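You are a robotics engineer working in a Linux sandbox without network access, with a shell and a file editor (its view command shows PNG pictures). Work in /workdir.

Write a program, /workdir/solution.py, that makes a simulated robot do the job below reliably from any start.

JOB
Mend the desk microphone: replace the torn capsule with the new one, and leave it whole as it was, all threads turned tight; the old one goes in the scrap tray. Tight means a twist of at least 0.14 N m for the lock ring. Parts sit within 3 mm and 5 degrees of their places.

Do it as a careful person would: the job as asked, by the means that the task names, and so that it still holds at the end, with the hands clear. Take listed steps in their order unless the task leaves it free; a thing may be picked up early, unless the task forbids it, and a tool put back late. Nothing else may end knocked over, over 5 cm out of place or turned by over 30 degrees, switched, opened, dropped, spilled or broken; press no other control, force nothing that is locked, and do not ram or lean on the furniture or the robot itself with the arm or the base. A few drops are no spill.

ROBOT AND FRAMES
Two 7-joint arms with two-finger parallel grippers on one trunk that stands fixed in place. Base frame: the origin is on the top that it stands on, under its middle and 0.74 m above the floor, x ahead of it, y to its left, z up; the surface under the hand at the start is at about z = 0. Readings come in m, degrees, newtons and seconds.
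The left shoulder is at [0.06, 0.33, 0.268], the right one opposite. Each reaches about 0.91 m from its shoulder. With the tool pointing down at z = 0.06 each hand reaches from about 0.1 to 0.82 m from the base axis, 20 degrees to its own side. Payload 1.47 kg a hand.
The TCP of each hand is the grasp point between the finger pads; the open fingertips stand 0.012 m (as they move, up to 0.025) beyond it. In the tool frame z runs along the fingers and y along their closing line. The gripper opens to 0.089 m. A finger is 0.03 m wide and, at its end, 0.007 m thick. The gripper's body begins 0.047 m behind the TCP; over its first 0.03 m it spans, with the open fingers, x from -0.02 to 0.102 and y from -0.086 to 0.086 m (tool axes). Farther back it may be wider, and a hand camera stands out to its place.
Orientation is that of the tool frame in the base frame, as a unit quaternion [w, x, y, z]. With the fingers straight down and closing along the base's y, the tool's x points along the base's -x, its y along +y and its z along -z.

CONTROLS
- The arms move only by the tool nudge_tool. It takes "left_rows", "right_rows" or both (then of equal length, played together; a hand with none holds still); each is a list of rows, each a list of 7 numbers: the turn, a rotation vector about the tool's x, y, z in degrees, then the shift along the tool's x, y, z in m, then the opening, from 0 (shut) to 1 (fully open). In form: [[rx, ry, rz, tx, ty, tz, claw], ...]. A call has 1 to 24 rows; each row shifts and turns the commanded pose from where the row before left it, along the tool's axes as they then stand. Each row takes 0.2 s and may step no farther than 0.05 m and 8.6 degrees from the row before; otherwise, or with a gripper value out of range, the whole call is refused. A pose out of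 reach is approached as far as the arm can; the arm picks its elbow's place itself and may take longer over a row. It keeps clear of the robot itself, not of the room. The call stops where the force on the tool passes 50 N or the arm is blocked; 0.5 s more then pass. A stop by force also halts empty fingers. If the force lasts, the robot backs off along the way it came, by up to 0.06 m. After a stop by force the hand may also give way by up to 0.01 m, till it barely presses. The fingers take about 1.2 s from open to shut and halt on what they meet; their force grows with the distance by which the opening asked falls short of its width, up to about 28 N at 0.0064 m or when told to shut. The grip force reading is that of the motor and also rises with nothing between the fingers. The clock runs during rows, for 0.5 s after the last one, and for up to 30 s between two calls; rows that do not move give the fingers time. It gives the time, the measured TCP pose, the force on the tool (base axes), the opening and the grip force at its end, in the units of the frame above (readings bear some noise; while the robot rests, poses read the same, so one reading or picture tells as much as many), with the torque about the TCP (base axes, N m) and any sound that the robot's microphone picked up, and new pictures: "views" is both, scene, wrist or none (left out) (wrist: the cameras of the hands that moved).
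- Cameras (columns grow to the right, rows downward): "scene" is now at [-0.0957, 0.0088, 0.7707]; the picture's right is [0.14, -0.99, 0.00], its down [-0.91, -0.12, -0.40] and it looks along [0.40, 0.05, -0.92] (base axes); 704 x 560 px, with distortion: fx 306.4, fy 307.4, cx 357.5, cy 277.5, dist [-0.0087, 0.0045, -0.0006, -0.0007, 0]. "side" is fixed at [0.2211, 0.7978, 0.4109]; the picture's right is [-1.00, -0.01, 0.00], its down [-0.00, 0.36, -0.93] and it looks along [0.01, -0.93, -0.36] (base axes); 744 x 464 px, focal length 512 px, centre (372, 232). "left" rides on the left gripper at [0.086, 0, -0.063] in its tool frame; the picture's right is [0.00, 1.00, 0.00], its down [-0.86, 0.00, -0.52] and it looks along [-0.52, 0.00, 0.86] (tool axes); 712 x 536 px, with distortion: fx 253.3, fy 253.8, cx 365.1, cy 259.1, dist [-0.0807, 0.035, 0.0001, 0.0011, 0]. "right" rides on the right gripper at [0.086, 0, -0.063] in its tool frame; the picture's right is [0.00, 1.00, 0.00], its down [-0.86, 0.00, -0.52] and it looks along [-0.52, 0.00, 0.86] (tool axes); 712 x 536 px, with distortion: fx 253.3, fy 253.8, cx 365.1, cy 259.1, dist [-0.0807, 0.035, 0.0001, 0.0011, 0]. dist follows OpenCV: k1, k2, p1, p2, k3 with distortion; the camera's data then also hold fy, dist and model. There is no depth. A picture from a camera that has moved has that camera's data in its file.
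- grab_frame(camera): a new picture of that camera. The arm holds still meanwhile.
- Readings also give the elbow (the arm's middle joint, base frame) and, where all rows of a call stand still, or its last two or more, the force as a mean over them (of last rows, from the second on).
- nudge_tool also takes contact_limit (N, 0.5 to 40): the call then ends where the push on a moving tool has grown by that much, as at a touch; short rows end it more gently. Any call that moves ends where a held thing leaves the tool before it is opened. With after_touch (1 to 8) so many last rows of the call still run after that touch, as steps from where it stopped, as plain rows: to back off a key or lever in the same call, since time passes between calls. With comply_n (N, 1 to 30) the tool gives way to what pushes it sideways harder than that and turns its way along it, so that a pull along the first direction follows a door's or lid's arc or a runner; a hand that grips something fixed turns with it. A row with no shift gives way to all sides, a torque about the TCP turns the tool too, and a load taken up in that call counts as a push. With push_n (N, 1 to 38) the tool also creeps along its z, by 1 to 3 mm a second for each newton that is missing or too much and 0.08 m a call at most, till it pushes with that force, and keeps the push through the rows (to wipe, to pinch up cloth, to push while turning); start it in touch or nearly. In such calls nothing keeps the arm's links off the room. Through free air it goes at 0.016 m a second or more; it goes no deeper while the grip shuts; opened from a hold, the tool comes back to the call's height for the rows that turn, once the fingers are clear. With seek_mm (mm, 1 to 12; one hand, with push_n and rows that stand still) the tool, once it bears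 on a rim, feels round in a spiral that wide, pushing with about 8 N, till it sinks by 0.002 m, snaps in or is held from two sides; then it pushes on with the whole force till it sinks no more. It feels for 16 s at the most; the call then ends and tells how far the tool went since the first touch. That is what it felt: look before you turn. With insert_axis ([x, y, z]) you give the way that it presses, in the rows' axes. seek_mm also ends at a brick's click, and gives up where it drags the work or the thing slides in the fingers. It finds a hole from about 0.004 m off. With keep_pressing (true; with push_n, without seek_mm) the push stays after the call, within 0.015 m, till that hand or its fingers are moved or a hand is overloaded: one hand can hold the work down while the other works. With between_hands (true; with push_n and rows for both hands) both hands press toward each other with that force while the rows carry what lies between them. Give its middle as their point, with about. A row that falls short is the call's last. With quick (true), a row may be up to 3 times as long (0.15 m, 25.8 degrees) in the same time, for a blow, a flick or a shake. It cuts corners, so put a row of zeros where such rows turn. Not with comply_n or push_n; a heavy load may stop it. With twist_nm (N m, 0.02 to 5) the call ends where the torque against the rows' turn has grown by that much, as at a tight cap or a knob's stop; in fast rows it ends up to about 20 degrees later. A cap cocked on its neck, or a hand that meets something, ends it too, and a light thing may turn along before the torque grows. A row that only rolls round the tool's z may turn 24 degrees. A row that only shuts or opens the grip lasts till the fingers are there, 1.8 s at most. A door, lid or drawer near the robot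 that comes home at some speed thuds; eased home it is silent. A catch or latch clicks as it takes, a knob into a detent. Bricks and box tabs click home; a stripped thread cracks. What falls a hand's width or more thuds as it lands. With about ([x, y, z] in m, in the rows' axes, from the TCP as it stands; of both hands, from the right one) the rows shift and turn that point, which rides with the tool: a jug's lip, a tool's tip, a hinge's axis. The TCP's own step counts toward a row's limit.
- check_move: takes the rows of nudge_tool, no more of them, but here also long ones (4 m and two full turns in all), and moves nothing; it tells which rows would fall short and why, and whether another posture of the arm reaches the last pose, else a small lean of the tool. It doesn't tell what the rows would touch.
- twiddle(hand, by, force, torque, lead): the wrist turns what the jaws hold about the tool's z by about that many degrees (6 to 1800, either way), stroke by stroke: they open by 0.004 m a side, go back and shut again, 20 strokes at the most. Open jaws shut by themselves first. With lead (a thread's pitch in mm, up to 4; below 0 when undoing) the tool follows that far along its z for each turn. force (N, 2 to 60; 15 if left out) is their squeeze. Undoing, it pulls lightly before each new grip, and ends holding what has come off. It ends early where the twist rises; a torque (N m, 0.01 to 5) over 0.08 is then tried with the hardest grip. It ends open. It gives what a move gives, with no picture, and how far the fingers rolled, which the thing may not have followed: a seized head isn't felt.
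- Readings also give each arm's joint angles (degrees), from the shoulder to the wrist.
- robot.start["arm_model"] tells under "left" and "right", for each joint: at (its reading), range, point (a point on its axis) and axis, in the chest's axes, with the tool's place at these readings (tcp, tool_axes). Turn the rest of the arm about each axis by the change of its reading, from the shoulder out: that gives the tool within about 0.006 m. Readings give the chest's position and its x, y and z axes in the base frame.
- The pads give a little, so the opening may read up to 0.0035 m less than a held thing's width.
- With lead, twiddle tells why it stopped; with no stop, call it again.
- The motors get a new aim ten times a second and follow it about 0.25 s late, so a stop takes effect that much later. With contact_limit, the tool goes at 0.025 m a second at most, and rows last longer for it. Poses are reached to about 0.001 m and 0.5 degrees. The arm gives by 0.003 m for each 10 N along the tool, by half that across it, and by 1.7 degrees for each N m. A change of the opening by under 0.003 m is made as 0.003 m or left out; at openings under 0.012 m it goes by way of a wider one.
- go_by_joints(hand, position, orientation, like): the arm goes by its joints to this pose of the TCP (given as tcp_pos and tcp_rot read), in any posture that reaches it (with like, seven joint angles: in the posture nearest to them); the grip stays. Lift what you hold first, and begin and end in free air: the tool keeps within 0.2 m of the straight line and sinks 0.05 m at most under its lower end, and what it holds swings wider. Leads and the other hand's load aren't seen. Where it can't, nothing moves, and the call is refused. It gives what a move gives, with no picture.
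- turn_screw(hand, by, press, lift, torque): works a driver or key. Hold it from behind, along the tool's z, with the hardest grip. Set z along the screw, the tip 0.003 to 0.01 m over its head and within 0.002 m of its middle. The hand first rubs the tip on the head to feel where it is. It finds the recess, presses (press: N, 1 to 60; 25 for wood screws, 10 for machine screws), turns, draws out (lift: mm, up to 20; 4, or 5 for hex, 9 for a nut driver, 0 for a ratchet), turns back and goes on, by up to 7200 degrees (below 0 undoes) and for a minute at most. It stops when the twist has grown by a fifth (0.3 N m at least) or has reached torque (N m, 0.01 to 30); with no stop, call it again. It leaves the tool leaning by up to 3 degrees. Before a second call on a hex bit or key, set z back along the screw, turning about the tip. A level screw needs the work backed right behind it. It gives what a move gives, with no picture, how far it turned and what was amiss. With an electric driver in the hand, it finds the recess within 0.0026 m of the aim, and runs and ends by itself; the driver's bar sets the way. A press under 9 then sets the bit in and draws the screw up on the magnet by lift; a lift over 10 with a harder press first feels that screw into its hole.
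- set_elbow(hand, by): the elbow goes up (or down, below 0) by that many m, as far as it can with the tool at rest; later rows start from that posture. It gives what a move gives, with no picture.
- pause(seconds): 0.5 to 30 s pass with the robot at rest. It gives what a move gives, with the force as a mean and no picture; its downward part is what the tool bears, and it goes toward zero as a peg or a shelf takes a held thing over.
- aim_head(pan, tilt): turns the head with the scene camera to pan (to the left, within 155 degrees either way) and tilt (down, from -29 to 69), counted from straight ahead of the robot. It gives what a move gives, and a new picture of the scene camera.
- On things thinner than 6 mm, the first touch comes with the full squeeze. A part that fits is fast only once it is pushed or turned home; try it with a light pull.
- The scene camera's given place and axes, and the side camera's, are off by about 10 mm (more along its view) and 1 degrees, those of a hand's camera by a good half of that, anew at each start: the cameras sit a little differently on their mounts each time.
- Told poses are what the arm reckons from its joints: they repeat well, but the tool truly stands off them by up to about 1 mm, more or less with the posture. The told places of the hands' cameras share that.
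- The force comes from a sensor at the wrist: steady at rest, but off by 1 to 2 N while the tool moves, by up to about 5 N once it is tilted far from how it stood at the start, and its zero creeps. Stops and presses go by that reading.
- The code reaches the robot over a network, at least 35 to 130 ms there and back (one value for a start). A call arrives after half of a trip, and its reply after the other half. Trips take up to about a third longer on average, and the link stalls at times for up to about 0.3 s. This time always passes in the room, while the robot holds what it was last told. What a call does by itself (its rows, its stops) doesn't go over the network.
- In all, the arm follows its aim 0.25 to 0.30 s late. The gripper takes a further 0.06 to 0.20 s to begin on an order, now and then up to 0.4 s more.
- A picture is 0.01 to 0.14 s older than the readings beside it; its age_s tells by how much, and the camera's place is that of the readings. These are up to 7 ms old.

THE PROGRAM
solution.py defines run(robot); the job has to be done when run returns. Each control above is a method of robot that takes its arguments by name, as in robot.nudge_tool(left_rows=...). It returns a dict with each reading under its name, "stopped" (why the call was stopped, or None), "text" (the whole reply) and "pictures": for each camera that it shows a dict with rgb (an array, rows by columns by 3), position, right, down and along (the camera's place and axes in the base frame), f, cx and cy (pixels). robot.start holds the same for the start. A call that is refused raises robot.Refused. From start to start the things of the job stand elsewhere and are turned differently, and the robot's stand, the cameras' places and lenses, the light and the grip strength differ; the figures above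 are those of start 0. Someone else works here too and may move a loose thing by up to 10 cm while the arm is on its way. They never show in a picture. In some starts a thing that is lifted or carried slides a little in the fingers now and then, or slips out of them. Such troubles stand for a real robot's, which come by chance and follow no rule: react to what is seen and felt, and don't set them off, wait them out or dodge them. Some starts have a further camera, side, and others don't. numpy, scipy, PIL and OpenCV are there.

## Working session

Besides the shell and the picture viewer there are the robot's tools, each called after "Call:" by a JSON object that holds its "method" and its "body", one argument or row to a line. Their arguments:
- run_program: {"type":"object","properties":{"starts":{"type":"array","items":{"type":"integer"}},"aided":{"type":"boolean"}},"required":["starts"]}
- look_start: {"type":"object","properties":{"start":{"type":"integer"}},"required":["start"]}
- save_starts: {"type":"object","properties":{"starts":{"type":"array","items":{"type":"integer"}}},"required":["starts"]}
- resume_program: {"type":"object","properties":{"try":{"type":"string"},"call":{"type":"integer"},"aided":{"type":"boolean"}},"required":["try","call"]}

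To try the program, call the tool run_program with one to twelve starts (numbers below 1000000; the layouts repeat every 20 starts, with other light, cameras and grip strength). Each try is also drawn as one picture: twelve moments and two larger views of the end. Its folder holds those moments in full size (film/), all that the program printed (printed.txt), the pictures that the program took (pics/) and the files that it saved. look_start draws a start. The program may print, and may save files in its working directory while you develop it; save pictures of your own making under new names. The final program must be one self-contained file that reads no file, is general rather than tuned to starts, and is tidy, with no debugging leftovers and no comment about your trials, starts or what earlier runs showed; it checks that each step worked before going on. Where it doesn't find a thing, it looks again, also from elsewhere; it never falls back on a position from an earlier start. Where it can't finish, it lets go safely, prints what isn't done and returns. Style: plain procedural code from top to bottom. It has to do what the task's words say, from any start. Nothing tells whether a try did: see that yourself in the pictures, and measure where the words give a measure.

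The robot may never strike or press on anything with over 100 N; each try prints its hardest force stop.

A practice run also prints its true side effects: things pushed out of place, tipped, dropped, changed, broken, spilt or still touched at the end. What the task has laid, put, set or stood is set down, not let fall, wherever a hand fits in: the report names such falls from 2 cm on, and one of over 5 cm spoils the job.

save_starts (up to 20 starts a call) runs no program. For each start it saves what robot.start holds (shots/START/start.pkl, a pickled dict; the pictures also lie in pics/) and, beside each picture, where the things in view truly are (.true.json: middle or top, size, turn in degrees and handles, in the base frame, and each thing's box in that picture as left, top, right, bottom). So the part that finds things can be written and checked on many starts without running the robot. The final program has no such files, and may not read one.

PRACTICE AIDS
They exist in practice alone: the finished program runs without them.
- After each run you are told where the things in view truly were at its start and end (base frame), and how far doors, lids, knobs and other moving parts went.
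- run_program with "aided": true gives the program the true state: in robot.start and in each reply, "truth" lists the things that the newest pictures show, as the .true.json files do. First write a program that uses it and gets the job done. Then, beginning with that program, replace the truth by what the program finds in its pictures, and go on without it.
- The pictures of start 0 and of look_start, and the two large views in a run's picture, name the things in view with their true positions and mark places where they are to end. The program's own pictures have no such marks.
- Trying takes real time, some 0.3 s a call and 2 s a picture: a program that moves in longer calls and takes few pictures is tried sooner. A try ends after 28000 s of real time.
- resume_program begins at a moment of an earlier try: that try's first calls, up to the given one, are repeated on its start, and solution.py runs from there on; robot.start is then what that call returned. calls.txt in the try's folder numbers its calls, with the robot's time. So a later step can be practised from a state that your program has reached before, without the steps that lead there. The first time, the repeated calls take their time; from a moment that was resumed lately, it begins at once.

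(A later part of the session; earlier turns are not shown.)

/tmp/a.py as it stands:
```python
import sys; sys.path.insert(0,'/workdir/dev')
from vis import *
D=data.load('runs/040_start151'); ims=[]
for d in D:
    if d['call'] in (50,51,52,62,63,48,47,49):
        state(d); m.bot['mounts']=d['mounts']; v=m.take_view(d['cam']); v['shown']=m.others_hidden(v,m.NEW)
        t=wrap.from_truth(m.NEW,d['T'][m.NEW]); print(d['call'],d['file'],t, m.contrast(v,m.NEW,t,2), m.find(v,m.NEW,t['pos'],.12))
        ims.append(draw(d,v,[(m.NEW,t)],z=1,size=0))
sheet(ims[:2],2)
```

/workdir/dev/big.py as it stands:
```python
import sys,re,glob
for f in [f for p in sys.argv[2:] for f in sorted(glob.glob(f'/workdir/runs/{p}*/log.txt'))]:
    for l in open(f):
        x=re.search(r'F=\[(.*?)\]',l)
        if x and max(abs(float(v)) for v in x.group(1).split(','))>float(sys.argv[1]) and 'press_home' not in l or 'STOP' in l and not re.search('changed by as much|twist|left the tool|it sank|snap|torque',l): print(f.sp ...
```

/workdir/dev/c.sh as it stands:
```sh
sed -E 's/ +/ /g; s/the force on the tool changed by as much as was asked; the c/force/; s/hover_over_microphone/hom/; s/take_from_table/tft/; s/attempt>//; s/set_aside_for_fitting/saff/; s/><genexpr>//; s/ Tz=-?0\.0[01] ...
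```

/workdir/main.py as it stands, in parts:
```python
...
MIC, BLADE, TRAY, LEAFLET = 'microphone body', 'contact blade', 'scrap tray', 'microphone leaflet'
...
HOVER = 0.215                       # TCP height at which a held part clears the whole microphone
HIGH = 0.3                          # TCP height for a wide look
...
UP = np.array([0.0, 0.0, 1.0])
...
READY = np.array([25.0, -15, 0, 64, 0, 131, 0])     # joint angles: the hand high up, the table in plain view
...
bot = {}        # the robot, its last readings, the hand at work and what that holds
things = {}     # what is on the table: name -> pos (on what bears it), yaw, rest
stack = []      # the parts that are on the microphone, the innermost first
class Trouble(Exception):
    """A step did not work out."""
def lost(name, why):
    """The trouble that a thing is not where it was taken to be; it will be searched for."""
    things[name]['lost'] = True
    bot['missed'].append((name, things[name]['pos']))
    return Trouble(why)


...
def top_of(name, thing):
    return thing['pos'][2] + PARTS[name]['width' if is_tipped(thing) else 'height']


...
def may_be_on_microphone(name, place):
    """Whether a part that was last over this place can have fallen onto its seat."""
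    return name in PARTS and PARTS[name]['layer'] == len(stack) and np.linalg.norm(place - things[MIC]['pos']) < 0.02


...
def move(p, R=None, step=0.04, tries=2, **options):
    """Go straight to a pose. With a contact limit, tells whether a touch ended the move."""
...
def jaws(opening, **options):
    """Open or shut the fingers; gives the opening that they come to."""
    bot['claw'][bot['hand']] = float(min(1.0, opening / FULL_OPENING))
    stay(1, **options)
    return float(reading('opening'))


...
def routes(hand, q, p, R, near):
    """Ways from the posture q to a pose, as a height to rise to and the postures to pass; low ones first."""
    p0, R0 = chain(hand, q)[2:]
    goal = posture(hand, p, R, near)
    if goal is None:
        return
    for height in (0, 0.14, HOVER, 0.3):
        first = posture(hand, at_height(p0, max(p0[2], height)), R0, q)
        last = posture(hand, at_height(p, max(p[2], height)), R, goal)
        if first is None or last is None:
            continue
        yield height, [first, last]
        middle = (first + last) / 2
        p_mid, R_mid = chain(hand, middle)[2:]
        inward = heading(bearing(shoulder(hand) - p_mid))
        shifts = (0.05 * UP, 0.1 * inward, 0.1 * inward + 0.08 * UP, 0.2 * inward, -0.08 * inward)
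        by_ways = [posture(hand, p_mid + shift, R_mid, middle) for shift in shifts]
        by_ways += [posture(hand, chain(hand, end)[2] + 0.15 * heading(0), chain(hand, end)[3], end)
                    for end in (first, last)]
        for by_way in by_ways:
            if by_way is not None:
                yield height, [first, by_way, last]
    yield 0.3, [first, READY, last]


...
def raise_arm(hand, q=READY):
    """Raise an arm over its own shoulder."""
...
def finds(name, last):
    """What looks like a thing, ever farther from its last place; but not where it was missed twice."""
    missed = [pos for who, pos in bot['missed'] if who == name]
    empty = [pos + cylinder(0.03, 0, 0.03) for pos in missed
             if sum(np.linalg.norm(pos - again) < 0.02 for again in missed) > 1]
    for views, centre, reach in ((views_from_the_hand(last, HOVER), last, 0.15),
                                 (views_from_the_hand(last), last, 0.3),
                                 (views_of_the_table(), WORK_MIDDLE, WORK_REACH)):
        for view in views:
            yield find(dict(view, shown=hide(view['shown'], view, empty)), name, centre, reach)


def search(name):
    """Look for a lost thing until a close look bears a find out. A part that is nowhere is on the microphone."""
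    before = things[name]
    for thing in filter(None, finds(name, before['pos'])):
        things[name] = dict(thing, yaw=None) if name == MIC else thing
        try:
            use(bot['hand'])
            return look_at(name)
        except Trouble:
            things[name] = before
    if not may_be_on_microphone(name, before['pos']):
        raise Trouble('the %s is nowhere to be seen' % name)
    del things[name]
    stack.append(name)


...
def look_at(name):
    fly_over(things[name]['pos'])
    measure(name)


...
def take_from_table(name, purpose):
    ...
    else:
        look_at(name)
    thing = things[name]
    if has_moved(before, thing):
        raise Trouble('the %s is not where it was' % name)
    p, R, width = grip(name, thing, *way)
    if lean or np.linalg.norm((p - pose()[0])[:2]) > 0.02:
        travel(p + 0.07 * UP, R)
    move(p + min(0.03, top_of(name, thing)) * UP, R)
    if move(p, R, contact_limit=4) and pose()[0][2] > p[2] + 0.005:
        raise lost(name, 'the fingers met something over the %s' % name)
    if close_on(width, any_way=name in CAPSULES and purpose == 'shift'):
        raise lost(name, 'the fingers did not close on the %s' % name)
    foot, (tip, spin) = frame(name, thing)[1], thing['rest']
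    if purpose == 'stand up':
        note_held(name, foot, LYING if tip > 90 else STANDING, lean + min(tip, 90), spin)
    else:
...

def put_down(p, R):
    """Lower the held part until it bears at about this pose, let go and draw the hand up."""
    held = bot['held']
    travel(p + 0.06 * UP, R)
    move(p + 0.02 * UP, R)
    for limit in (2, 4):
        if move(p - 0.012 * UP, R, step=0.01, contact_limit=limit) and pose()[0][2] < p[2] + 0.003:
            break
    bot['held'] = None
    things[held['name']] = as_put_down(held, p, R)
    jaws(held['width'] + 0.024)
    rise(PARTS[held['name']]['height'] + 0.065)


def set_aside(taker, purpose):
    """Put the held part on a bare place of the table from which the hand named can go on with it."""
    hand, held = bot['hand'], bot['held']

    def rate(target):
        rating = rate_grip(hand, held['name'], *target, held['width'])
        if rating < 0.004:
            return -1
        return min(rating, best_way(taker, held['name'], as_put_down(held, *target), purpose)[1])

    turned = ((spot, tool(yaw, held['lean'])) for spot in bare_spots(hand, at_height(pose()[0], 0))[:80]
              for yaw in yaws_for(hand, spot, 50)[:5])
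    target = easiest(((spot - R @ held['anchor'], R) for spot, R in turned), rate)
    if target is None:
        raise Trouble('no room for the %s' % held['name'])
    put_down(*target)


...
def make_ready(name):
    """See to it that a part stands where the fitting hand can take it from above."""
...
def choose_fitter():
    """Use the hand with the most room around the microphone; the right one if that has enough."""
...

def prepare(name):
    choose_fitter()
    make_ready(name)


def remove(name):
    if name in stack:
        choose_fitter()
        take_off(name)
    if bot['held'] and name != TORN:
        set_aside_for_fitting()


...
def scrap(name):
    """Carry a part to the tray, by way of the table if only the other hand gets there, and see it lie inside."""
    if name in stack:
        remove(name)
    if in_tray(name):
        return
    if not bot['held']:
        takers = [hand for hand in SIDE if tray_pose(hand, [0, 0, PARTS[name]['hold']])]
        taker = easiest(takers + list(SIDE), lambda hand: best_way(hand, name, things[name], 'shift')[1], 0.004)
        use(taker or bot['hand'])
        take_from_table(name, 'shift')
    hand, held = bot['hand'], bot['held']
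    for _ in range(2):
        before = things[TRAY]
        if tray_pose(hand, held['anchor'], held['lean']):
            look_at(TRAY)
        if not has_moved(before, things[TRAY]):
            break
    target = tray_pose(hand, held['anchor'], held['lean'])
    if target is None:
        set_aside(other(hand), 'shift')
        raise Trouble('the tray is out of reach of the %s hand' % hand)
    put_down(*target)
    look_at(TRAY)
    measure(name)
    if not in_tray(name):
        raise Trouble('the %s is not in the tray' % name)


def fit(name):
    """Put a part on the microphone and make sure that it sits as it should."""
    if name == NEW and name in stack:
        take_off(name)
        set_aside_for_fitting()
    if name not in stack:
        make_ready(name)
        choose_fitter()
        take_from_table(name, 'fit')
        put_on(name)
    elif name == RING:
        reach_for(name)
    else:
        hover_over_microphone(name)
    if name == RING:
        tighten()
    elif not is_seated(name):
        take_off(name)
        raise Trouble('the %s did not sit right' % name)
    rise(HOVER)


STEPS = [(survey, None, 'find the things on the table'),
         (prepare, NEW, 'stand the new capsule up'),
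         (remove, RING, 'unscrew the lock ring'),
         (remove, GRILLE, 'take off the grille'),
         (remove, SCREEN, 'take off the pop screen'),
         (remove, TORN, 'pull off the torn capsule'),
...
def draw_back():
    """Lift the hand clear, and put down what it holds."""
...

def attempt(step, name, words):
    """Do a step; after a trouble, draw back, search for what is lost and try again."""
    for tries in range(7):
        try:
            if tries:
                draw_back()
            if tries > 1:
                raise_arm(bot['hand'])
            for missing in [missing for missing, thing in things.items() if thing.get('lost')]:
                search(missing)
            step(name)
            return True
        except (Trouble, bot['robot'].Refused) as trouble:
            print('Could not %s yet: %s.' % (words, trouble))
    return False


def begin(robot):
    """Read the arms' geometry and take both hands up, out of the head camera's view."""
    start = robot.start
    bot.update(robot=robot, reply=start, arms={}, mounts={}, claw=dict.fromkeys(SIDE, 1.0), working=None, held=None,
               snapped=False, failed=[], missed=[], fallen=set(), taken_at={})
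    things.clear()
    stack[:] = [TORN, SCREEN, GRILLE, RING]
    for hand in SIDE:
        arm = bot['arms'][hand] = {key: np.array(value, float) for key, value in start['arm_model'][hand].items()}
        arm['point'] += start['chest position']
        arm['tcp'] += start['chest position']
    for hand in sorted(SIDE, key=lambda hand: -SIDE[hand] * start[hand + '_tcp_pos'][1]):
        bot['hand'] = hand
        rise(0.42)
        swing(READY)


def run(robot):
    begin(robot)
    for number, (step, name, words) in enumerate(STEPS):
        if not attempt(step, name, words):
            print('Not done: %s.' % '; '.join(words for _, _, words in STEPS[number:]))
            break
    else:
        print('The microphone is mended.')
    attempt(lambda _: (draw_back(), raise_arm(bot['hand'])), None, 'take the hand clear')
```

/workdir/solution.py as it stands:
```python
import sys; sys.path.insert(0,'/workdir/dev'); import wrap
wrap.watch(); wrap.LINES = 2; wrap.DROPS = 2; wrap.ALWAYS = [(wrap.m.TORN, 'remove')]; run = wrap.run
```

```bash
cd /workdir; python3 - <<'E'
s=open('main.py').read()
def rep(a,b,n=1):
    global s
    assert s.count(a)==n,(a,s.count(a))
    s=s.replace(a,b)
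rep("    bot['missed'].append((name, things[name]['pos']))\n","    bot['missed'].setdefault(name, []).append(things[name]['pos'])\n")
rep("    missed = [pos for who, pos in bot['missed'] if who == name]\n","    missed = bot['missed'].get(name, [])\n")
rep("missed=[],","missed={},")
rep('''    if not may_be_on_microphone(name, before['pos']):
        raise Trouble('the %s is nowhere to be seen' % name)
    del things[name]
    stack.append(name)
''','''    bot['missed'][name] = []
    if not may_be_on_microphone(name, before['pos']):
        raise Trouble('the %s is nowhere to be seen' % name)
    del things[name]
    stack.append(name)


def find_again(*names):
    for name in names:
        if name in things and things[name].get('lost'):
            search(name)
''')
rep('''def put_down(p, R):
    """Lower the held part until it bears at about this pose, let go and draw the hand up."""''','''def put_down(p, R, gap=0.024):
    """Lower the held part until it bears at about this pose, open the fingers by the gap and draw them up."""''')
rep("    jaws(held['width'] + 0.024)\n","    jaws(held['width'] + gap)\n")
rep("    put_down(*target)\n    look_at(TRAY)","    put_down(*target, gap=0.01)\n    look_at(TRAY)")
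rep('''def prepare(name):
    choose_fitter()''','''def prepare(name):
    find_again(MIC, name)
    choose_fitter()''')
rep('''def remove(name):
    if name in stack:''','''def remove(name):
    find_again(MIC, name)
    if name in stack:''')
rep('''and see it lie inside."""
''','''and see it lie inside."""
    find_again(MIC, TRAY, name)
''')
rep('''sits as it should."""
''','''sits as it should."""
    find_again(MIC, name)
''')
rep('''    """Do a step; after a trouble, draw back, search for what is lost and try again."""
    for tries in range(7):
        try:
            if tries:
                draw_back()
            if tries > 1:
                raise_arm(bot['hand'])
            for missing in [missing for missing, thing in things.items() if thing.get('lost')]:
                search(missing)
''','''    """Do a step; after a trouble, draw back and try again. Tells whether it got done."""
    for tries in range(7):
        try:
            if tries or bot['held'] and bot['held']['name'] != name:
                draw_back()
            if tries > 1:
                raise_arm(bot['hand'])
''')
rep('''def attempt(step, name, words):''','''def clear_hand(_):
    draw_back()
    raise_arm(bot['hand'])


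def attempt(step, name, words):''')
i=s.index('def run(robot):')
s=s[:i]+'''def run(robot):
    """Do the steps in their order. Only the scrapping can wait: if it fails, it gets another turn at the end."""
    begin(robot)
    to_do = list(STEPS)
    while to_do:
        if attempt(*to_do[0]):
            del to_do[0]
        elif to_do[0][0] is scrap and len(to_do) > 1:
            to_do.append(to_do.pop(0))
        else:
            break
    attempt(clear_hand, None, 'take the hand clear')
    print('Not done: %s.' % '; '.join(words for _, _, words in to_do) if to_do else 'The microphone is mended.')
'''
open('main.py','w').write(s)
E
sed -i 's/missed=\[\]/missed={}/' dev/wrap.py dev/vis.py dev/*.py; git diff --stat 2>/dev/null; python3 /tmp/a.py; python3 dev/mock.py 0 11 8 2>&1 | tail -30
```

```text
48 runs/040_start151/pics/060_right.png {'pos': array([ 0.1205, -0.0621,  0.    ]), 'yaw': -25.0, 'rest': (90, 90)} (np.float64(68.55647205894778), np.float64(0.5300311869904137)) {'pos': array([ 0.1197, -0.0611,  0.    ]), 'yaw': np.float64(-24.43435231621006), 'rest': (90, 90), 'score': np.float64(0.6159410499561763)}
52 runs/040_start151/pics/065_right.png {'pos': array([ 0.1205, -0.0621,  0.    ]), 'yaw': -25.0, 'rest': (90, 90)} (np.float64(69.59572423144911), np.float64(0.36027127883208687)) {'pos': array([ 0.1204, -0.0608,  0.    ]), 'yaw': np.float64(334.9373477151232), 'rest': (90, 90), 'score': np.float64(0.5328494232494555)}
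63 runs/040_start151/pics/078_right.png {'pos': array([ 0.1205, -0.0621,  0.    ]), 'yaw': -25.0, 'rest': (90, 90)} (np.float64(59.0518531673207), np.float64(0.3068601927763567)) {'pos': array([ 0.1205, -0.0606,  0.    ]), 'yaw': np.float64(-25.757356345095204), 'rest': (90, 90), 'score': np.float64(0.5246602227707807)}
0 The microphone is mended.
END calls 263 clock 381 cpu 8
11 The microphone is mended.
END calls 265 clock 384 cpu 7
8               for a, b in zip(stops, stops[1:]) for part in np.linspace(0, 1, 13))
  File "/workdir/main.py", line 404, in <genexpr>
    gap = min(clearance(hand, a + (b - a) * part, obstacles, opening, bot['held'])
                                   ~~^~~
TypeError: unsupported operand type(s) for -: 'NoneType' and 'float'
END calls 190 clock 257 cpu 6
```

```bash
cd /workdir; python3 - <<'E'
s=open('main.py').read()
def rep(a,b,n=1):
    global s
    assert s.count(a)==n,(a,s.count(a))
    s=s.replace(a,b)
rep('''        for by_way in by_ways:
            if by_way is not None:
                yield height, [first, by_way, last]
    yield 0.3, [first, READY, last]
''','''        for by_way in by_ways + [READY] * (height == HIGH):
            if by_way is not None:
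                yield height, [first, by_way, last]
''')
rep("for height in (0, 0.14, HOVER, 0.3):","for height in (0, 0.14, HOVER, HIGH):")
open('main.py','w').write(s)
E
for i in $(seq 0 19); do echo $i; done | xargs -P 4 -n 1 python3 dev/mock.py 2>&1 | paste - - | sort -n; nproc
cp dev/sol_dev.py solution.py; cat solution.py
```

```text
0 The microphone is mended.	END calls 263 clock 381 cpu 10
1 The microphone is mended.	END calls 268 clock 392 cpu 9
2 The microphone is mended.	END calls 260 clock 381 cpu 9
3 The microphone is mended.	END calls 265 clock 382 cpu 12
4 The microphone is mended.	END calls 267 clock 386 cpu 9
5 The microphone is mended.	END calls 264 clock 388 cpu 10
6 The microphone is mended.	END calls 264 clock 381 cpu 11
7 The microphone is mended.	END calls 269 clock 390 cpu 9
8 The microphone is mended.	END calls 341 clock 466 cpu 12
9 The microphone is mended.	END calls 266 clock 386 cpu 8
10 The microphone is mended.	END calls 264 clock 382 cpu 7
11 The microphone is mended.	END calls 265 clock 384 cpu 8
12 The microphone is mended.	END calls 412 clock 532 cpu 9
13 The microphone is mended.	END calls 266 clock 387 cpu 8
14 The microphone is mended.	END calls 254 clock 374 cpu 9
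15 The microphone is mended.	END calls 267 clock 390 cpu 8
16 The microphone is mended.	END calls 263 clock 382 cpu 8
17 The microphone is mended.	END calls 250 clock 367 cpu 7
18 The microphone is mended.	END calls 258 clock 376 cpu 7
19 The microphone is mended.	END calls 263 clock 382 cpu 10
2
import sys; sys.path.insert(0,'/workdir/dev'); import wrap
wrap.watch(); wrap.LINES = 4; run = wrap.run
```

Call:
{"method": "run_program", "body": {
  "starts": [156,157,158,159,160,161,162,163,164,165,166,171],
  "aided": true
}}

```text
start 156: the program ran to its end; ended at 492 s after 268 calls; force stops 0; side effects: none; picture: runs/041_start156/film.png
truly, at the start (base frame, m): microphone body middle [0.211, -0.118, 0.053], turned -13.0 degrees; mesh grille middle [0.211, -0.118, 0.119], turned -13.0 degrees; new capsule middle [0.253, -0.245, 0.007], turned -19.0 degrees; lock ring middle [0.211, -0.118, 0.085], turned -13.0 degrees; scrap tray top [0.225, 0.23, 0.003], turned -90.0 degrees; microphone leaflet middle [0.469, 0.056, 0.133], turned -83.0 degrees; lint free wipes box middle [0.295, -0.63, 0.03], turned -81.0 degrees
truly, at the end (base frame, m): microphone body middle [0.211, -0.119, 0.053], turned -14.0 degrees; mesh grille middle [0.211, -0.118, 0.119], turned -6.0 degrees; new capsule middle [0.211, -0.119, 0.117], turned -16.0 degrees; lock ring middle [0.211, -0.119, 0.085], turned 25.0 degrees; torn capsule middle [0.227, 0.227, 0.023], turned 73.0 degrees; scrap tray top [0.225, 0.231, 0.003], turned -90.0 degrees
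MISSEEN new capsule err -0.0 -16.0 yaw -51.2  score 0.77 truth [0.253, -0.245, 0.007] tilt 92
Could not stand the new capsule up yet: the new capsule is not where it was.
The microphone is mended.
END calls 268 clock 492 cpu 19

start 157: the program ran to its end; ended at 417 s after 252 calls; force stops 0; side effects: none; picture: runs/041_start157/film.png
truly, at the start (base frame, m): microphone body middle [0.316, -0.034, 0.053], turned -40.0 degrees; mesh grille middle [0.316, -0.034, 0.119], turned -40.0 degrees; new capsule middle [0.17, 0.085, 0.007], turned 118.0 degrees; lock ring middle [0.316, -0.034, 0.085], turned -40.0 degrees; scrap tray top [0.275, 0.23, 0.003], turned -90.0 degrees; microphone leaflet middle [0.61, 0.028, 0.133], turned -90.0 degrees; scrap tray middle [0.275, 0.23, 0.013], turned -90.0 degrees
truly, at the end (base frame, m): microphone body middle [0.315, -0.038, 0.053], turned -44.0 degrees; mesh grille middle [0.314, -0.038, 0.119], turned -41.0 degrees; new capsule middle [0.315, -0.038, 0.117], turned 137.0 degrees; lock ring middle [0.315, -0.038, 0.085], turned 0.0 degrees; torn capsule middle [0.274, 0.231, 0.023], turned 70.0 degrees; scrap tray top [0.275, 0.231, 0.003], turned -90.0 degrees
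MISSEEN new capsule err 7.4 -8.1 yaw -87.4  score 0.78 truth [0.17, 0.085, 0.007] tilt 92
Could not fit the new capsule yet: the new capsule is not where it was.
The microphone is mended.
END calls 252 clock 417 cpu 17

start 158: the program ran to its end; ended at 468 s after 264 calls; force stops 0; side effects: none; picture: runs/041_start158/film.png
truly, at the start (base frame, m): microphone body middle [0.264, 0.057, 0.053], turned -118.0 degrees; mesh grille middle [0.264, 0.057, 0.119], turned -118.0 degrees; new capsule middle [0.294, -0.155, 0.007], turned -155.0 degrees; lock ring middle [0.264, 0.057, 0.085], turned -118.0 degrees; scrap tray top [0.225, 0.33, 0.003], turned -90.0 degrees; microphone leaflet middle [0.496, 0.124, 0.133], turned -92.0 degrees; scrap tray middle [0.225, 0.33, 0.013], turned -90.0 degrees; silica gel box middle [0.295, 0.67, 0.03], turned -99.0 degrees
truly, at the end (base frame, m): microphone body middle [0.261, 0.056, 0.053], turned -114.0 degrees; mesh grille middle [0.261, 0.056, 0.119], turned -114.0 degrees; new capsule middle [0.261, 0.056, 0.117], turned -115.0 degrees; lock ring middle [0.261, 0.056, 0.085], turned -80.0 degrees; torn capsule middle [0.223, 0.327, 0.023], turned -103.0 degrees; scrap tray top [0.225, 0.331, 0.003], turned -90.0 degrees
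MISSEEN new capsule err -4.3 -1.0 yaw -60.4  score 0.81 truth [0.294, -0.155, 0.007] tilt 92
Could not fit the new capsule yet: the new capsule is not where it was.
The microphone is mended.
END calls 264 clock 468 cpu 19

start 159: the program ran to its end; ended at 483 s after 281 calls; force stops 0; side effects: none; picture: runs/041_start159/film.png
truly, at the start (base frame, m): microphone body middle [0.333, -0.053, 0.053], turned -79.0 degrees; mesh grille middle [0.333, -0.053, 0.119], turned -79.0 degrees; new capsule middle [0.078, -0.129, 0.007], turned -89.0 degrees; lock ring middle [0.333, -0.053, 0.085], turned -79.0 degrees; scrap tray top [0.225, 0.13, 0.003], turned -90.0 degrees; microphone leaflet middle [0.553, -0.093, 0.133], turned -93.0 degrees
truly, at the end (base frame, m): microphone body middle [0.332, -0.056, 0.053], turned -81.0 degrees; mesh grille middle [0.332, -0.057, 0.119], turned -77.0 degrees; new capsule middle [0.332, -0.056, 0.117], turned -81.0 degrees; lock ring middle [0.332, -0.056, 0.085], turned -46.0 degrees; torn capsule middle [0.227, 0.127, 0.023], turned -110.0 degrees; scrap tray top [0.225, 0.131, 0.003], turned -90.0 degrees
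Could not stand the new capsule up yet: the fingers did not close on the new capsule.
The microphone is mended.
END calls 281 clock 483 cpu 21

start 160: the program ran to its end; ended at 470 s after 264 calls; force stops 0; side effects: none; picture: runs/041_start160/film.png
truly, at the start (base frame, m): microphone body middle [0.206, 0.066, 0.053], turned -37.0 degrees; mesh grille middle [0.206, 0.066, 0.119], turned -37.0 degrees; new capsule middle [0.264, -0.273, 0.007], turned -11.0 degrees; lock ring middle [0.206, 0.066, 0.085], turned -37.0 degrees; scrap tray top [0.225, 0.28, 0.003], turned -90.0 degrees; microphone leaflet middle [0.447, 0.067, 0.133], turned -82.0 degrees; scrap tray middle [0.225, 0.28, 0.013], turned -90.0 degrees
truly, at the end (base frame, m): microphone body middle [0.204, 0.064, 0.053], turned -34.0 degrees; mesh grille middle [0.204, 0.063, 0.119], turned -36.0 degrees; new capsule middle [0.204, 0.064, 0.117], turned 145.0 degrees; lock ring middle [0.204, 0.064, 0.085], turned 1.0 degrees; torn capsule middle [0.225, 0.278, 0.023], turned -105.0 degrees; scrap tray top [0.225, 0.281, 0.003], turned -90.0 degrees
The microphone is mended.
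END calls 264 clock 470 cpu 19

start 161: the program ran to its end; ended at 464 s after 273 calls; force stops 0; side effects: none; picture: runs/041_start161/film.png
truly, at the start (base frame, m): microphone body middle [0.241, 0.013, 0.053], turned -142.0 degrees; mesh grille middle [0.241, 0.013, 0.119], turned -142.0 degrees; new capsule middle [0.179, -0.162, 0.007], turned -166.0 degrees; lock ring middle [0.241, 0.013, 0.085], turned -142.0 degrees; scrap tray top [0.225, 0.28, 0.003], turned -90.0 degrees; microphone leaflet middle [0.449, 0.048, 0.133], turned -89.0 degrees; scrap tray middle [0.225, 0.28, 0.013], turned -90.0 degrees
truly, at the end (base frame, m): microphone body middle [0.239, 0.013, 0.053], turned -140.0 degrees; mesh grille middle [0.239, 0.013, 0.119], turned -142.0 degrees; new capsule middle [0.239, 0.013, 0.117], turned 41.0 degrees; lock ring middle [0.239, 0.013, 0.085], turned -105.0 degrees; torn capsule middle [0.226, 0.28, 0.023], turned -105.0 degrees; scrap tray top [0.226, 0.282, 0.003], turned -90.0 degrees
The microphone is mended.
END calls 273 clock 464 cpu 20

start 162: the program ran to its end; ended at 509 s after 309 calls; force stops 0; side effects: none; picture: runs/041_start162/film.png
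truly, at the start (base frame, m): microphone body middle [0.182, -0.002, 0.053], turned -118.0 degrees; mesh grille middle [0.182, -0.002, 0.119], turned -118.0 degrees; new capsule middle [0.234, -0.296, 0.007], turned 43.0 degrees; lock ring middle [0.182, -0.002, 0.085], turned -118.0 degrees; scrap tray top [0.275, 0.23, 0.003], turned -90.0 degrees; microphone leaflet middle [0.55, 0.061, 0.133], turned -93.0 degrees; scrap tray middle [0.275, 0.23, 0.013], turned -90.0 degrees
truly, at the end (base frame, m): microphone body middle [0.179, -0.004, 0.053], turned -116.0 degrees; pop screen middle [0.179, -0.004, 0.117], turned -143.0 degrees; mesh grille middle [0.179, -0.004, 0.119], turned -120.0 degrees; new capsule middle [0.179, -0.004, 0.117], turned 64.0 degrees; lock ring middle [0.179, -0.004, 0.085], turned -79.0 degrees; torn capsule middle [0.276, 0.228, 0.023], turned -111.0 degrees; scrap tray top [0.276, 0.231, 0.003], turned -90.0 degrees
Could not stand the new capsule up yet: the new capsule is not where it was.
Could not put the pop screen back yet: the fingers did not close on the pop screen.
The microphone is mended.
END calls 309 clock 509 cpu 23

start 163: the program ran to its end; ended at 439 s after 268 calls; force stops 0; side effects: none; picture: runs/041_start163/film.png
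truly, at the start (base frame, m): microphone body middle [0.167, -0.06, 0.053], turned -146.0 degrees; mesh grille middle [0.167, -0.06, 0.119], turned -146.0 degrees; new capsule middle [0.195, -0.207, 0.007], turned -33.0 degrees; lock ring middle [0.167, -0.06, 0.085], turned -146.0 degrees; scrap tray top [0.225, 0.33, 0.003], turned -90.0 degrees; microphone leaflet middle [0.449, 0.037, 0.133], turned -89.0 degrees; scrap tray middle [0.225, 0.33, 0.013], turned -90.0 degrees
truly, at the end (base frame, m): microphone body middle [0.166, -0.062, 0.053], turned -146.0 degrees; mesh grille middle [0.166, -0.062, 0.119], turned -146.0 degrees; new capsule middle [0.166, -0.062, 0.117], turned 33.0 degrees; lock ring middle [0.166, -0.062, 0.085], turned -109.0 degrees; torn capsule middle [0.226, 0.329, 0.023], turned -104.0 degrees; scrap tray top [0.225, 0.331, 0.003], turned -90.0 degrees
The microphone is mended.
END calls 268 clock 439 cpu 19

start 164: the program ran to its end; ended at 479 s after 280 calls; force stops 0; side effects: none; picture: runs/041_start164/film.png
truly, at the start (base frame, m): microphone body middle [0.196, -0.138, 0.053], turned -103.0 degrees; mesh grille middle [0.196, -0.138, 0.119], turned -103.0 degrees; new capsule middle [0.189, 0.084, 0.007], turned -43.0 degrees; lock ring middle [0.196, -0.138, 0.085], turned -103.0 degrees; scrap tray top [0.275, 0.18, 0.003], turned -90.0 degrees; microphone leaflet middle [0.55, -0.126, 0.133], turned -107.0 degrees; scrap tray middle [0.275, 0.18, 0.013], turned -90.0 degrees
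truly, at the end (base frame, m): microphone body middle [0.196, -0.134, 0.053], turned -102.0 degrees; mesh grille middle [0.195, -0.133, 0.119], turned -104.0 degrees; new capsule middle [0.196, -0.134, 0.117], turned -102.0 degrees; lock ring middle [0.196, -0.134, 0.085], turned -60.0 degrees; torn capsule middle [0.271, 0.18, 0.023], turned -125.0 degrees; scrap tray top [0.276, 0.179, 0.003], turned -90.0 degrees
The microphone is mended.
END calls 280 clock 479 cpu 20

start 165: the program ran to its end; ended at 447 s after 261 calls; force stops 0; side effects: none; picture: runs/041_start165/film.png
truly, at the start (base frame, m): microphone body middle [0.293, 0.086, 0.053], turned -120.0 degrees; mesh grille middle [0.293, 0.086, 0.119], turned -120.0 degrees; new capsule middle [0.166, -0.251, 0.007], turned -134.0 degrees; lock ring middle [0.293, 0.086, 0.085], turned -120.0 degrees; scrap tray top [0.225, 0.33, 0.003], turned -90.0 degrees; microphone leaflet middle [0.509, 0.105, 0.133], turned -90.0 degrees; scrap tray middle [0.225, 0.33, 0.013], turned -90.0 degrees
truly, at the end (base frame, m): microphone body middle [0.293, 0.083, 0.053], turned -122.0 degrees; mesh grille middle [0.292, 0.084, 0.119], turned -96.0 degrees; lock ring middle [0.293, 0.083, 0.085], turned -83.0 degrees; torn capsule middle [0.226, 0.328, 0.023], turned -104.0 degrees; scrap tray top [0.225, 0.332, 0.003], turned -90.0 degrees
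The microphone is mended.
END calls 261 clock 447 cpu 17

start 166: the program ran to its end; ended at 528 s after 309 calls; force stops 0; side effects: none; picture: runs/041_start166/film.png
truly, at the start (base frame, m): microphone body middle [0.16, -0.041, 0.053], turned -61.0 degrees; mesh grille middle [0.16, -0.041, 0.119], turned -61.0 degrees; new capsule middle [0.216, -0.173, 0.007], turned -156.0 degrees; lock ring middle [0.16, -0.041, 0.085], turned -61.0 degrees; scrap tray top [0.225, 0.18, 0.003], turned -90.0 degrees; microphone leaflet middle [0.488, -0.167, 0.133], turned -73.0 degrees; scrap tray middle [0.225, 0.18, 0.013], turned -90.0 degrees
truly, at the end (base frame, m): microphone body middle [0.16, -0.043, 0.053], turned -63.0 degrees; pop screen middle [0.159, -0.043, 0.117], turned -52.0 degrees; mesh grille middle [0.159, -0.043, 0.119], turned -59.0 degrees; new capsule middle [0.16, -0.043, 0.117], turned 117.0 degrees; lock ring middle [0.16, -0.043, 0.085], turned -26.0 degrees; torn capsule middle [0.225, 0.179, 0.023], turned -108.0 degrees; scrap tray top [0.225, 0.181, 0.003], turned -90.0 degrees
Could not put the pop screen back yet: the pop screen is not where it was.
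The microphone is mended.
END calls 309 clock 528 cpu 24

start 171: the program ran to its end; ended at 492 s after 276 calls; force stops 0; side effects: none; picture: runs/041_start171/film.png
truly, at the start (base frame, m): microphone body middle [0.361, -0.015, 0.053], turned -106.0 degrees; mesh grille middle [0.361, -0.015, 0.119], turned -106.0 degrees; new capsule middle [0.162, -0.083, 0.007], turned 33.0 degrees; lock ring middle [0.361, -0.015, 0.085], turned -106.0 degrees; scrap tray top [0.162, 0.051, 0.003], turned 18.0 degrees; microphone leaflet middle [0.591, 0.048, 0.133], turned -94.0 degrees; scrap tray middle [0.162, 0.051, 0.013], turned 18.0 degrees; lint free wipes box middle [0.345, -0.53, 0.03], turned -81.0 degrees
truly, at the end (base frame, m): microphone body middle [0.362, -0.017, 0.053], turned -108.0 degrees; mesh grille middle [0.361, -0.017, 0.119], turned -45.0 degrees; new capsule middle [0.362, -0.017, 0.117], turned -108.0 degrees; lock ring middle [0.362, -0.017, 0.085], turned 170.0 degrees; torn capsule middle [0.164, 0.05, 0.023], turned -105.0 degrees; scrap tray top [0.162, 0.052, 0.003], turned 18.0 degrees
Could not unscrew the lock ring yet: the lock ring slipped out of the fingers.
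The microphone is mended.
END calls 276 clock 492 cpu 19
```

```bash
cd /workdir; python3 - <<'E'
s=open('main.py').read()
def rep(a,b,n=1):
    global s
    assert s.count(a)==n,(a,s.count(a))
    s=s.replace(a,b)
rep("move(p + min(0.03, top_of(name, thing)) * UP, R)","move(p + top_of(name, thing) * UP, R)")
rep('''    choose_fitter()
    make_ready(name)


def remove''','''    choose_fitter()
    with suppress(Trouble):
        look_at(name)
    make_ready(name)


def remove''')
open('main.py','w').write(s)
E
for n in 165 171 156; do grep -n "grille" runs/041_start$n/log.txt | grep -v "^[0-9]*:[0-9]" | bash dev/c.sh 140; done; python3 dev/big.py 12 041 2>&1 | tail -20
```

```text
196: SEEN mesh grille err -0.0 0.2 yaw 0.0 score 0.43 truth [0.17, 0.03, 0.033] tilt 0
204: HELD mesh grille centre in tool [-0.4 0.4 12.3] tilt 1 yaw-hand -10
210: SEEN mesh grille err 1.6 2.1 yaw 0.0 score 0.33 truth [0.319, 0.118, 0.033] tilt 0
218: HELD mesh grille centre in tool [-3.4 -0.6 11.1] tilt 0 yaw-hand 30
202: SEEN mesh grille err 1.4 -0.8 yaw 0.0 score 0.40 truth [0.2, 0.059, 0.033] tilt 0
210: HELD mesh grille centre in tool [ 1.3 -0.5 10. ] tilt 0 yaw-hand 112
041_160 86 [139] r remove>take_off>unscrew>ring_holds  p=[0.2062 0.0653 0.1091] y=-20 F=[1.7, -0.3, -14.0] Tz=-0.02 op=0.0569
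041_165 224 [375] r attempt>fit>put_on>feel_way_in push_n=7 seek_mm=4 p=[0.2923 0.0828 0.1106] y=-120 F=[6.9, 12.9, 2.1] Tz=-0.04 op=0.0561
```

Call:
{"method": "run_program", "body": {
  "starts": [167,168,169,170,172,173,174,175,176,177,178,179],
  "aided": true
}}

```text
start 167: the program ran to its end; ended at 535 s after 296 calls; force stops 0; side effects: none; picture: runs/042_start167/film.png
truly, at the start (base frame, m): microphone body middle [0.269, 0.095, 0.053], turned -75.0 degrees; mesh grille middle [0.269, 0.095, 0.119], turned -75.0 degrees; new capsule middle [0.134, -0.192, 0.007], turned -175.0 degrees; lock ring middle [0.269, 0.095, 0.085], turned -75.0 degrees; scrap tray top [0.275, 0.38, 0.003], turned -90.0 degrees; microphone leaflet middle [0.484, 0.141, 0.133], turned -90.0 degrees; scrap tray middle [0.275, 0.38, 0.013], turned -90.0 degrees
truly, at the end (base frame, m): microphone body middle [0.267, 0.091, 0.053], turned -79.0 degrees; mesh grille middle [0.267, 0.091, 0.119], turned -74.0 degrees; new capsule middle [0.267, 0.091, 0.117], turned -78.0 degrees; lock ring middle [0.267, 0.091, 0.085], turned -31.0 degrees; torn capsule middle [0.275, 0.38, 0.023], turned -107.0 degrees; scrap tray top [0.276, 0.382, 0.003], turned -90.0 degrees
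Could not stand the new capsule up yet: the new capsule slipped out of the fingers.
The microphone is mended.
END calls 296 clock 535 cpu 22

start 168: the program ran to its end; ended at 680 s after 401 calls; force stops 0; side effects: none; picture: runs/042_start168/film.png
truly, at the start (base frame, m): microphone body middle [0.074, 0.164, 0.053], turned -137.0 degrees; mesh grille middle [0.074, 0.164, 0.119], turned -137.0 degrees; new capsule middle [0.136, -0.003, 0.007], turned -58.0 degrees; lock ring middle [0.074, 0.164, 0.085], turned -137.0 degrees; scrap tray top [0.225, 0.43, 0.003], turned -90.0 degrees; microphone leaflet middle [0.471, 0.047, 0.133], turned -99.0 degrees; scrap tray middle [0.225, 0.43, 0.013], turned -90.0 degrees; silica gel box middle [0.295, 0.77, 0.03], turned -99.0 degrees
truly, at the end (base frame, m): microphone body middle [0.074, 0.164, 0.053], turned -138.0 degrees; mesh grille middle [0.073, 0.164, 0.119], turned -126.0 degrees; new capsule middle [0.074, 0.164, 0.117], turned 44.0 degrees; lock ring middle [0.074, 0.164, 0.085], turned -115.0 degrees; torn capsule middle [0.226, 0.428, 0.023], turned -72.0 degrees; scrap tray top [0.225, 0.431, 0.003], turned -90.0 degrees
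Could not put the torn capsule in the scrap tray yet: the right arm was held up on its way.
Could not screw the lock ring tight yet: the lock ring does not go onto its seat.
The microphone is mended.
END calls 401 clock 680 cpu 25

start 169: the program ran to its end; ended at 441 s after 268 calls; force stops 0; side effects: none; picture: runs/042_start169/film.png
truly, at the start (base frame, m): microphone body middle [0.214, -0.026, 0.053], turned -153.0 degrees; mesh grille middle [0.214, -0.026, 0.119], turned -153.0 degrees; new capsule middle [0.263, -0.236, 0.007], turned 148.0 degrees; lock ring middle [0.214, -0.026, 0.085], turned -153.0 degrees; scrap tray top [0.275, 0.18, 0.003], turned -90.0 degrees; microphone leaflet middle [0.552, -0.218, 0.133], turned -87.0 degrees; scrap tray middle [0.275, 0.18, 0.013], turned -90.0 degrees
truly, at the end (base frame, m): microphone body middle [0.213, -0.028, 0.053], turned -152.0 degrees; mesh grille middle [0.213, -0.028, 0.119], turned -153.0 degrees; new capsule middle [0.213, -0.028, 0.117], turned -153.0 degrees; lock ring middle [0.213, -0.028, 0.085], turned -120.0 degrees; torn capsule middle [0.277, 0.178, 0.023], turned -113.0 degrees; scrap tray top [0.276, 0.181, 0.003], turned -90.0 degrees
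MISSEEN new capsule err 3.2 -3.2 yaw -7.6  score 0.79 truth [0.263, -0.236, 0.007] tilt 92
The microphone is mended.
END calls 268 clock 441 cpu 19

start 170: the program ran to its end; ended at 489 s after 295 calls; force stops 0; side effects: none; picture: runs/042_start170/film.png
truly, at the start (base frame, m): microphone body middle [0.135, -0.147, 0.053], turned -137.0 degrees; mesh grille middle [0.135, -0.147, 0.119], turned -137.0 degrees; new capsule middle [0.288, -0.053, 0.007], turned -36.0 degrees; lock ring middle [0.135, -0.147, 0.085], turned -137.0 degrees; scrap tray top [0.225, 0.23, 0.003], turned -90.0 degrees; microphone leaflet middle [0.46, 0.013, 0.133], turned -81.0 degrees; lint free wipes box middle [0.295, -0.63, 0.03], turned -81.0 degrees
truly, at the end (base frame, m): microphone body middle [0.134, -0.147, 0.053], turned -140.0 degrees; mesh grille middle [0.134, -0.146, 0.119], turned -136.0 degrees; new capsule middle [0.134, -0.147, 0.117], turned 40.0 degrees; lock ring middle [0.134, -0.147, 0.085], turned -101.0 degrees; torn capsule middle [0.223, 0.23, 0.023], turned -62.0 degrees; scrap tray top [0.225, 0.23, 0.003], turned -90.0 degrees
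Could not stand the new capsule up yet: the fingers did not close on the new capsule.
The microphone is mended.
END calls 295 clock 489 cpu 24

start 172: the program ran to its end; ended at 548 s after 342 calls; force stops 0; side effects: none; picture: runs/042_start172/film.png
truly, at the start (base frame, m): microphone body middle [0.052, 0.168, 0.053], turned -72.0 degrees; mesh grille middle [0.052, 0.168, 0.119], turned -72.0 degrees; new capsule middle [0.274, 0.077, 0.007], turned -116.0 degrees; lock ring middle [0.052, 0.168, 0.085], turned -72.0 degrees; scrap tray top [0.283, 0.194, 0.003], turned 67.0 degrees; microphone leaflet middle [0.501, 0.093, 0.133], turned -94.0 degrees; scrap tray middle [0.283, 0.194, 0.013], turned 67.0 degrees
truly, at the end (base frame, m): microphone body middle [0.054, 0.166, 0.053], turned -75.0 degrees; mesh grille middle [0.054, 0.166, 0.119], turned -72.0 degrees; new capsule middle [0.054, 0.166, 0.117], turned -76.0 degrees; lock ring middle [0.054, 0.166, 0.085], turned -60.0 degrees; torn capsule middle [0.284, 0.19, 0.023], turned 67.0 degrees; scrap tray top [0.283, 0.195, 0.003], turned 67.0 degrees
MISSEEN new capsule err -8.6 10.8 yaw -68.2  score 0.73 truth [0.274, 0.077, 0.007] tilt 92
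The microphone is mended.
END calls 342 clock 548 cpu 19

start 173: the program ran to its end; ended at 461 s after 262 calls; force stops 0; side effects: none; picture: runs/042_start173/film.png
truly, at the start (base frame, m): microphone body middle [0.165, -0.071, 0.053], turned -100.0 degrees; mesh grille middle [0.165, -0.071, 0.119], turned -100.0 degrees; new capsule middle [0.289, -0.315, 0.007], turned -130.0 degrees; lock ring middle [0.165, -0.071, 0.085], turned -100.0 degrees; scrap tray top [0.275, 0.18, 0.003], turned -90.0 degrees; microphone leaflet middle [0.537, -0.161, 0.133], turned -78.0 degrees; scrap tray middle [0.275, 0.18, 0.013], turned -90.0 degrees
truly, at the end (base frame, m): microphone body middle [0.164, -0.075, 0.053], turned -100.0 degrees; mesh grille middle [0.164, -0.075, 0.119], turned -98.0 degrees; new capsule middle [0.164, -0.075, 0.117], turned -101.0 degrees; lock ring middle [0.164, -0.075, 0.085], turned -68.0 degrees; torn capsule middle [0.276, 0.177, 0.023], turned -113.0 degrees; scrap tray top [0.276, 0.181, 0.003], turned -90.0 degrees
MISSEEN new capsule err -20.2 18.2 yaw -86.8  score 0.77 truth [0.289, -0.315, 0.007] tilt 92
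The microphone is mended.
END calls 262 clock 461 cpu 19

start 174: the program ran to its end; ended at 440 s after 257 calls; force stops 0; side effects: none; picture: runs/042_start174/film.png
truly, at the start (base frame, m): microphone body middle [0.142, 0.117, 0.053], turned -60.0 degrees; mesh grille middle [0.142, 0.117, 0.119], turned -60.0 degrees; new capsule middle [0.381, -0.06, 0.007], turned 1.0 degrees; lock ring middle [0.142, 0.117, 0.085], turned -60.0 degrees; scrap tray top [0.225, 0.38, 0.003], turned -90.0 degrees; microphone leaflet middle [0.448, 0.246, 0.133], turned -108.0 degrees; scrap tray middle [0.225, 0.38, 0.013], turned -90.0 degrees
truly, at the end (base frame, m): microphone body middle [0.142, 0.116, 0.053], turned -58.0 degrees; mesh grille middle [0.142, 0.117, 0.119], turned -60.0 degrees; new capsule middle [0.142, 0.116, 0.117], turned -60.0 degrees; lock ring middle [0.142, 0.116, 0.085], turned -22.0 degrees; torn capsule middle [0.224, 0.382, 0.023], turned -103.0 degrees; scrap tray top [0.226, 0.384, 0.003], turned -90.0 degrees
MISSEEN new capsule err -25.8 -8.6 yaw 3.2  score 0.75 truth [0.381, -0.06, 0.007] tilt 92
The microphone is mended.
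END calls 257 clock 440 cpu 18

start 175: the program ran to its end; ended at 486 s after 271 calls; force stops 0; side effects: none; picture: runs/042_start175/film.png
truly, at the start (base frame, m): microphone body middle [0.241, -0.019, 0.053], turned -143.0 degrees; mesh grille middle [0.241, -0.019, 0.119], turned -143.0 degrees; new capsule middle [0.12, -0.21, 0.007], turned -144.0 degrees; lock ring middle [0.241, -0.019, 0.085], turned -143.0 degrees; scrap tray top [0.225, 0.23, 0.003], turned -90.0 degrees; microphone leaflet middle [0.506, 0.084, 0.133], turned -90.0 degrees; scrap tray middle [0.225, 0.23, 0.013], turned -90.0 degrees
truly, at the end (base frame, m): microphone body middle [0.238, -0.019, 0.053], turned -139.0 degrees; mesh grille middle [0.238, -0.019, 0.119], turned -141.0 degrees; new capsule middle [0.238, -0.019, 0.117], turned 41.0 degrees; lock ring middle [0.238, -0.019, 0.085], turned -134.0 degrees; torn capsule middle [0.225, 0.229, 0.023], turned -107.0 degrees; scrap tray top [0.225, 0.231, 0.003], turned -90.0 degrees
The microphone is mended.
END calls 271 clock 486 cpu 19

start 176: the program ran to its end; ended at 530 s after 304 calls; force stops 0; side effects: none; picture: runs/042_start176/film.png
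truly, at the start (base frame, m): microphone body middle [0.211, -0.118, 0.053], turned -13.0 degrees; mesh grille middle [0.211, -0.118, 0.119], turned -13.0 degrees; new capsule middle [0.253, -0.245, 0.007], turned -19.0 degrees; lock ring middle [0.211, -0.118, 0.085], turned -13.0 degrees; scrap tray top [0.225, 0.23, 0.003], turned -90.0 degrees; microphone leaflet middle [0.469, 0.056, 0.133], turned -83.0 degrees; lint free wipes box middle [0.295, -0.63, 0.03], turned -81.0 degrees
truly, at the end (base frame, m): microphone body middle [0.211, -0.121, 0.053], turned -16.0 degrees; mesh grille middle [0.211, -0.121, 0.119], turned -11.0 degrees; new capsule middle [0.211, -0.121, 0.117], turned -17.0 degrees; lock ring middle [0.211, -0.121, 0.085], turned 28.0 degrees; torn capsule middle [0.226, 0.227, 0.023], turned 73.0 degrees; scrap tray top [0.225, 0.23, 0.003], turned -90.0 degrees
Could not put the grille back yet: the mesh grille does not go onto its seat.
MISSEEN lock ring err 7.6 -2.8 yaw 0.0  score 0.28 truth [0.319, -0.209, 0.008] tilt 0
The microphone is mended.
END calls 304 clock 530 cpu 22

start 177: the program ran to its end; ended at 488 s after 280 calls; force stops 0; side effects: none; picture: runs/042_start177/film.png
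truly, at the start (base frame, m): microphone body middle [0.316, -0.034, 0.053], turned -40.0 degrees; mesh grille middle [0.316, -0.034, 0.119], turned -40.0 degrees; new capsule middle [0.17, 0.085, 0.007], turned 118.0 degrees; lock ring middle [0.316, -0.034, 0.085], turned -40.0 degrees; scrap tray top [0.275, 0.23, 0.003], turned -90.0 degrees; microphone leaflet middle [0.61, 0.028, 0.133], turned -90.0 degrees; scrap tray middle [0.275, 0.23, 0.013], turned -90.0 degrees
truly, at the end (base frame, m): microphone body middle [0.316, -0.036, 0.053], turned -43.0 degrees; mesh grille middle [0.316, -0.036, 0.119], turned -32.0 degrees; new capsule middle [0.316, -0.036, 0.117], turned 136.0 degrees; lock ring middle [0.316, -0.036, 0.085], turned -1.0 degrees; torn capsule middle [0.279, 0.231, 0.017], turned 67.0 degrees; scrap tray top [0.276, 0.231, 0.003], turned -90.0 degrees
UNSEEN torn capsule None truth ([0.494, 0.064, 0.013], 80)
UNSEEN torn capsule None truth ([0.494, 0.064, 0.013], 80)
The microphone is mended.
END calls 280 clock 488 cpu 23

start 178: the program ran to its end; ended at 467 s after 260 calls; force stops 0; side effects: none; picture: runs/042_start178/film.png
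truly, at the start (base frame, m): microphone body middle [0.264, 0.057, 0.053], turned -118.0 degrees; mesh grille middle [0.264, 0.057, 0.119], turned -118.0 degrees; new capsule middle [0.294, -0.155, 0.007], turned -155.0 degrees; lock ring middle [0.264, 0.057, 0.085], turned -118.0 degrees; scrap tray top [0.225, 0.33, 0.003], turned -90.0 degrees; microphone leaflet middle [0.496, 0.124, 0.133], turned -92.0 degrees; scrap tray middle [0.225, 0.33, 0.013], turned -90.0 degrees; silica gel box middle [0.295, 0.67, 0.03], turned -99.0 degrees
truly, at the end (base frame, m): microphone body middle [0.262, 0.054, 0.053], turned -115.0 degrees; mesh grille middle [0.263, 0.054, 0.119], turned -117.0 degrees; new capsule middle [0.262, 0.054, 0.117], turned 64.0 degrees; lock ring middle [0.262, 0.054, 0.085], turned -80.0 degrees; torn capsule middle [0.228, 0.332, 0.023], turned -104.0 degrees; scrap tray top [0.225, 0.331, 0.003], turned -90.0 degrees
MISSEEN new capsule err 5.3 7.0 yaw -54.1  score 0.79 truth [0.294, -0.155, 0.007] tilt 92
The microphone is mended.
END calls 260 clock 466 cpu 18

start 179: the program ran to its end; ended at 475 s after 265 calls; force stops 0; side effects: none; picture: runs/042_start179/film.png
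truly, at the start (base frame, m): microphone body middle [0.333, -0.053, 0.053], turned -79.0 degrees; mesh grille middle [0.333, -0.053, 0.119], turned -79.0 degrees; new capsule middle [0.078, -0.129, 0.007], turned -89.0 degrees; lock ring middle [0.333, -0.053, 0.085], turned -79.0 degrees; scrap tray top [0.225, 0.13, 0.003], turned -90.0 degrees; microphone leaflet middle [0.553, -0.093, 0.133], turned -93.0 degrees; scrap tray middle [0.225, 0.13, 0.013], turned -90.0 degrees; silica gel box middle [0.295, 0.47, 0.03], turned -99.0 degrees
truly, at the end (base frame, m): microphone body middle [0.333, -0.055, 0.053], turned -80.0 degrees; mesh grille middle [0.332, -0.055, 0.119], turned -79.0 degrees; new capsule middle [0.333, -0.055, 0.117], turned -80.0 degrees; lock ring middle [0.333, -0.055, 0.085], turned -44.0 degrees; torn capsule middle [0.225, 0.128, 0.023], turned -110.0 degrees; scrap tray top [0.225, 0.131, 0.003], turned -90.0 degrees
The microphone is mended.
END calls 265 clock 475 cpu 20
```

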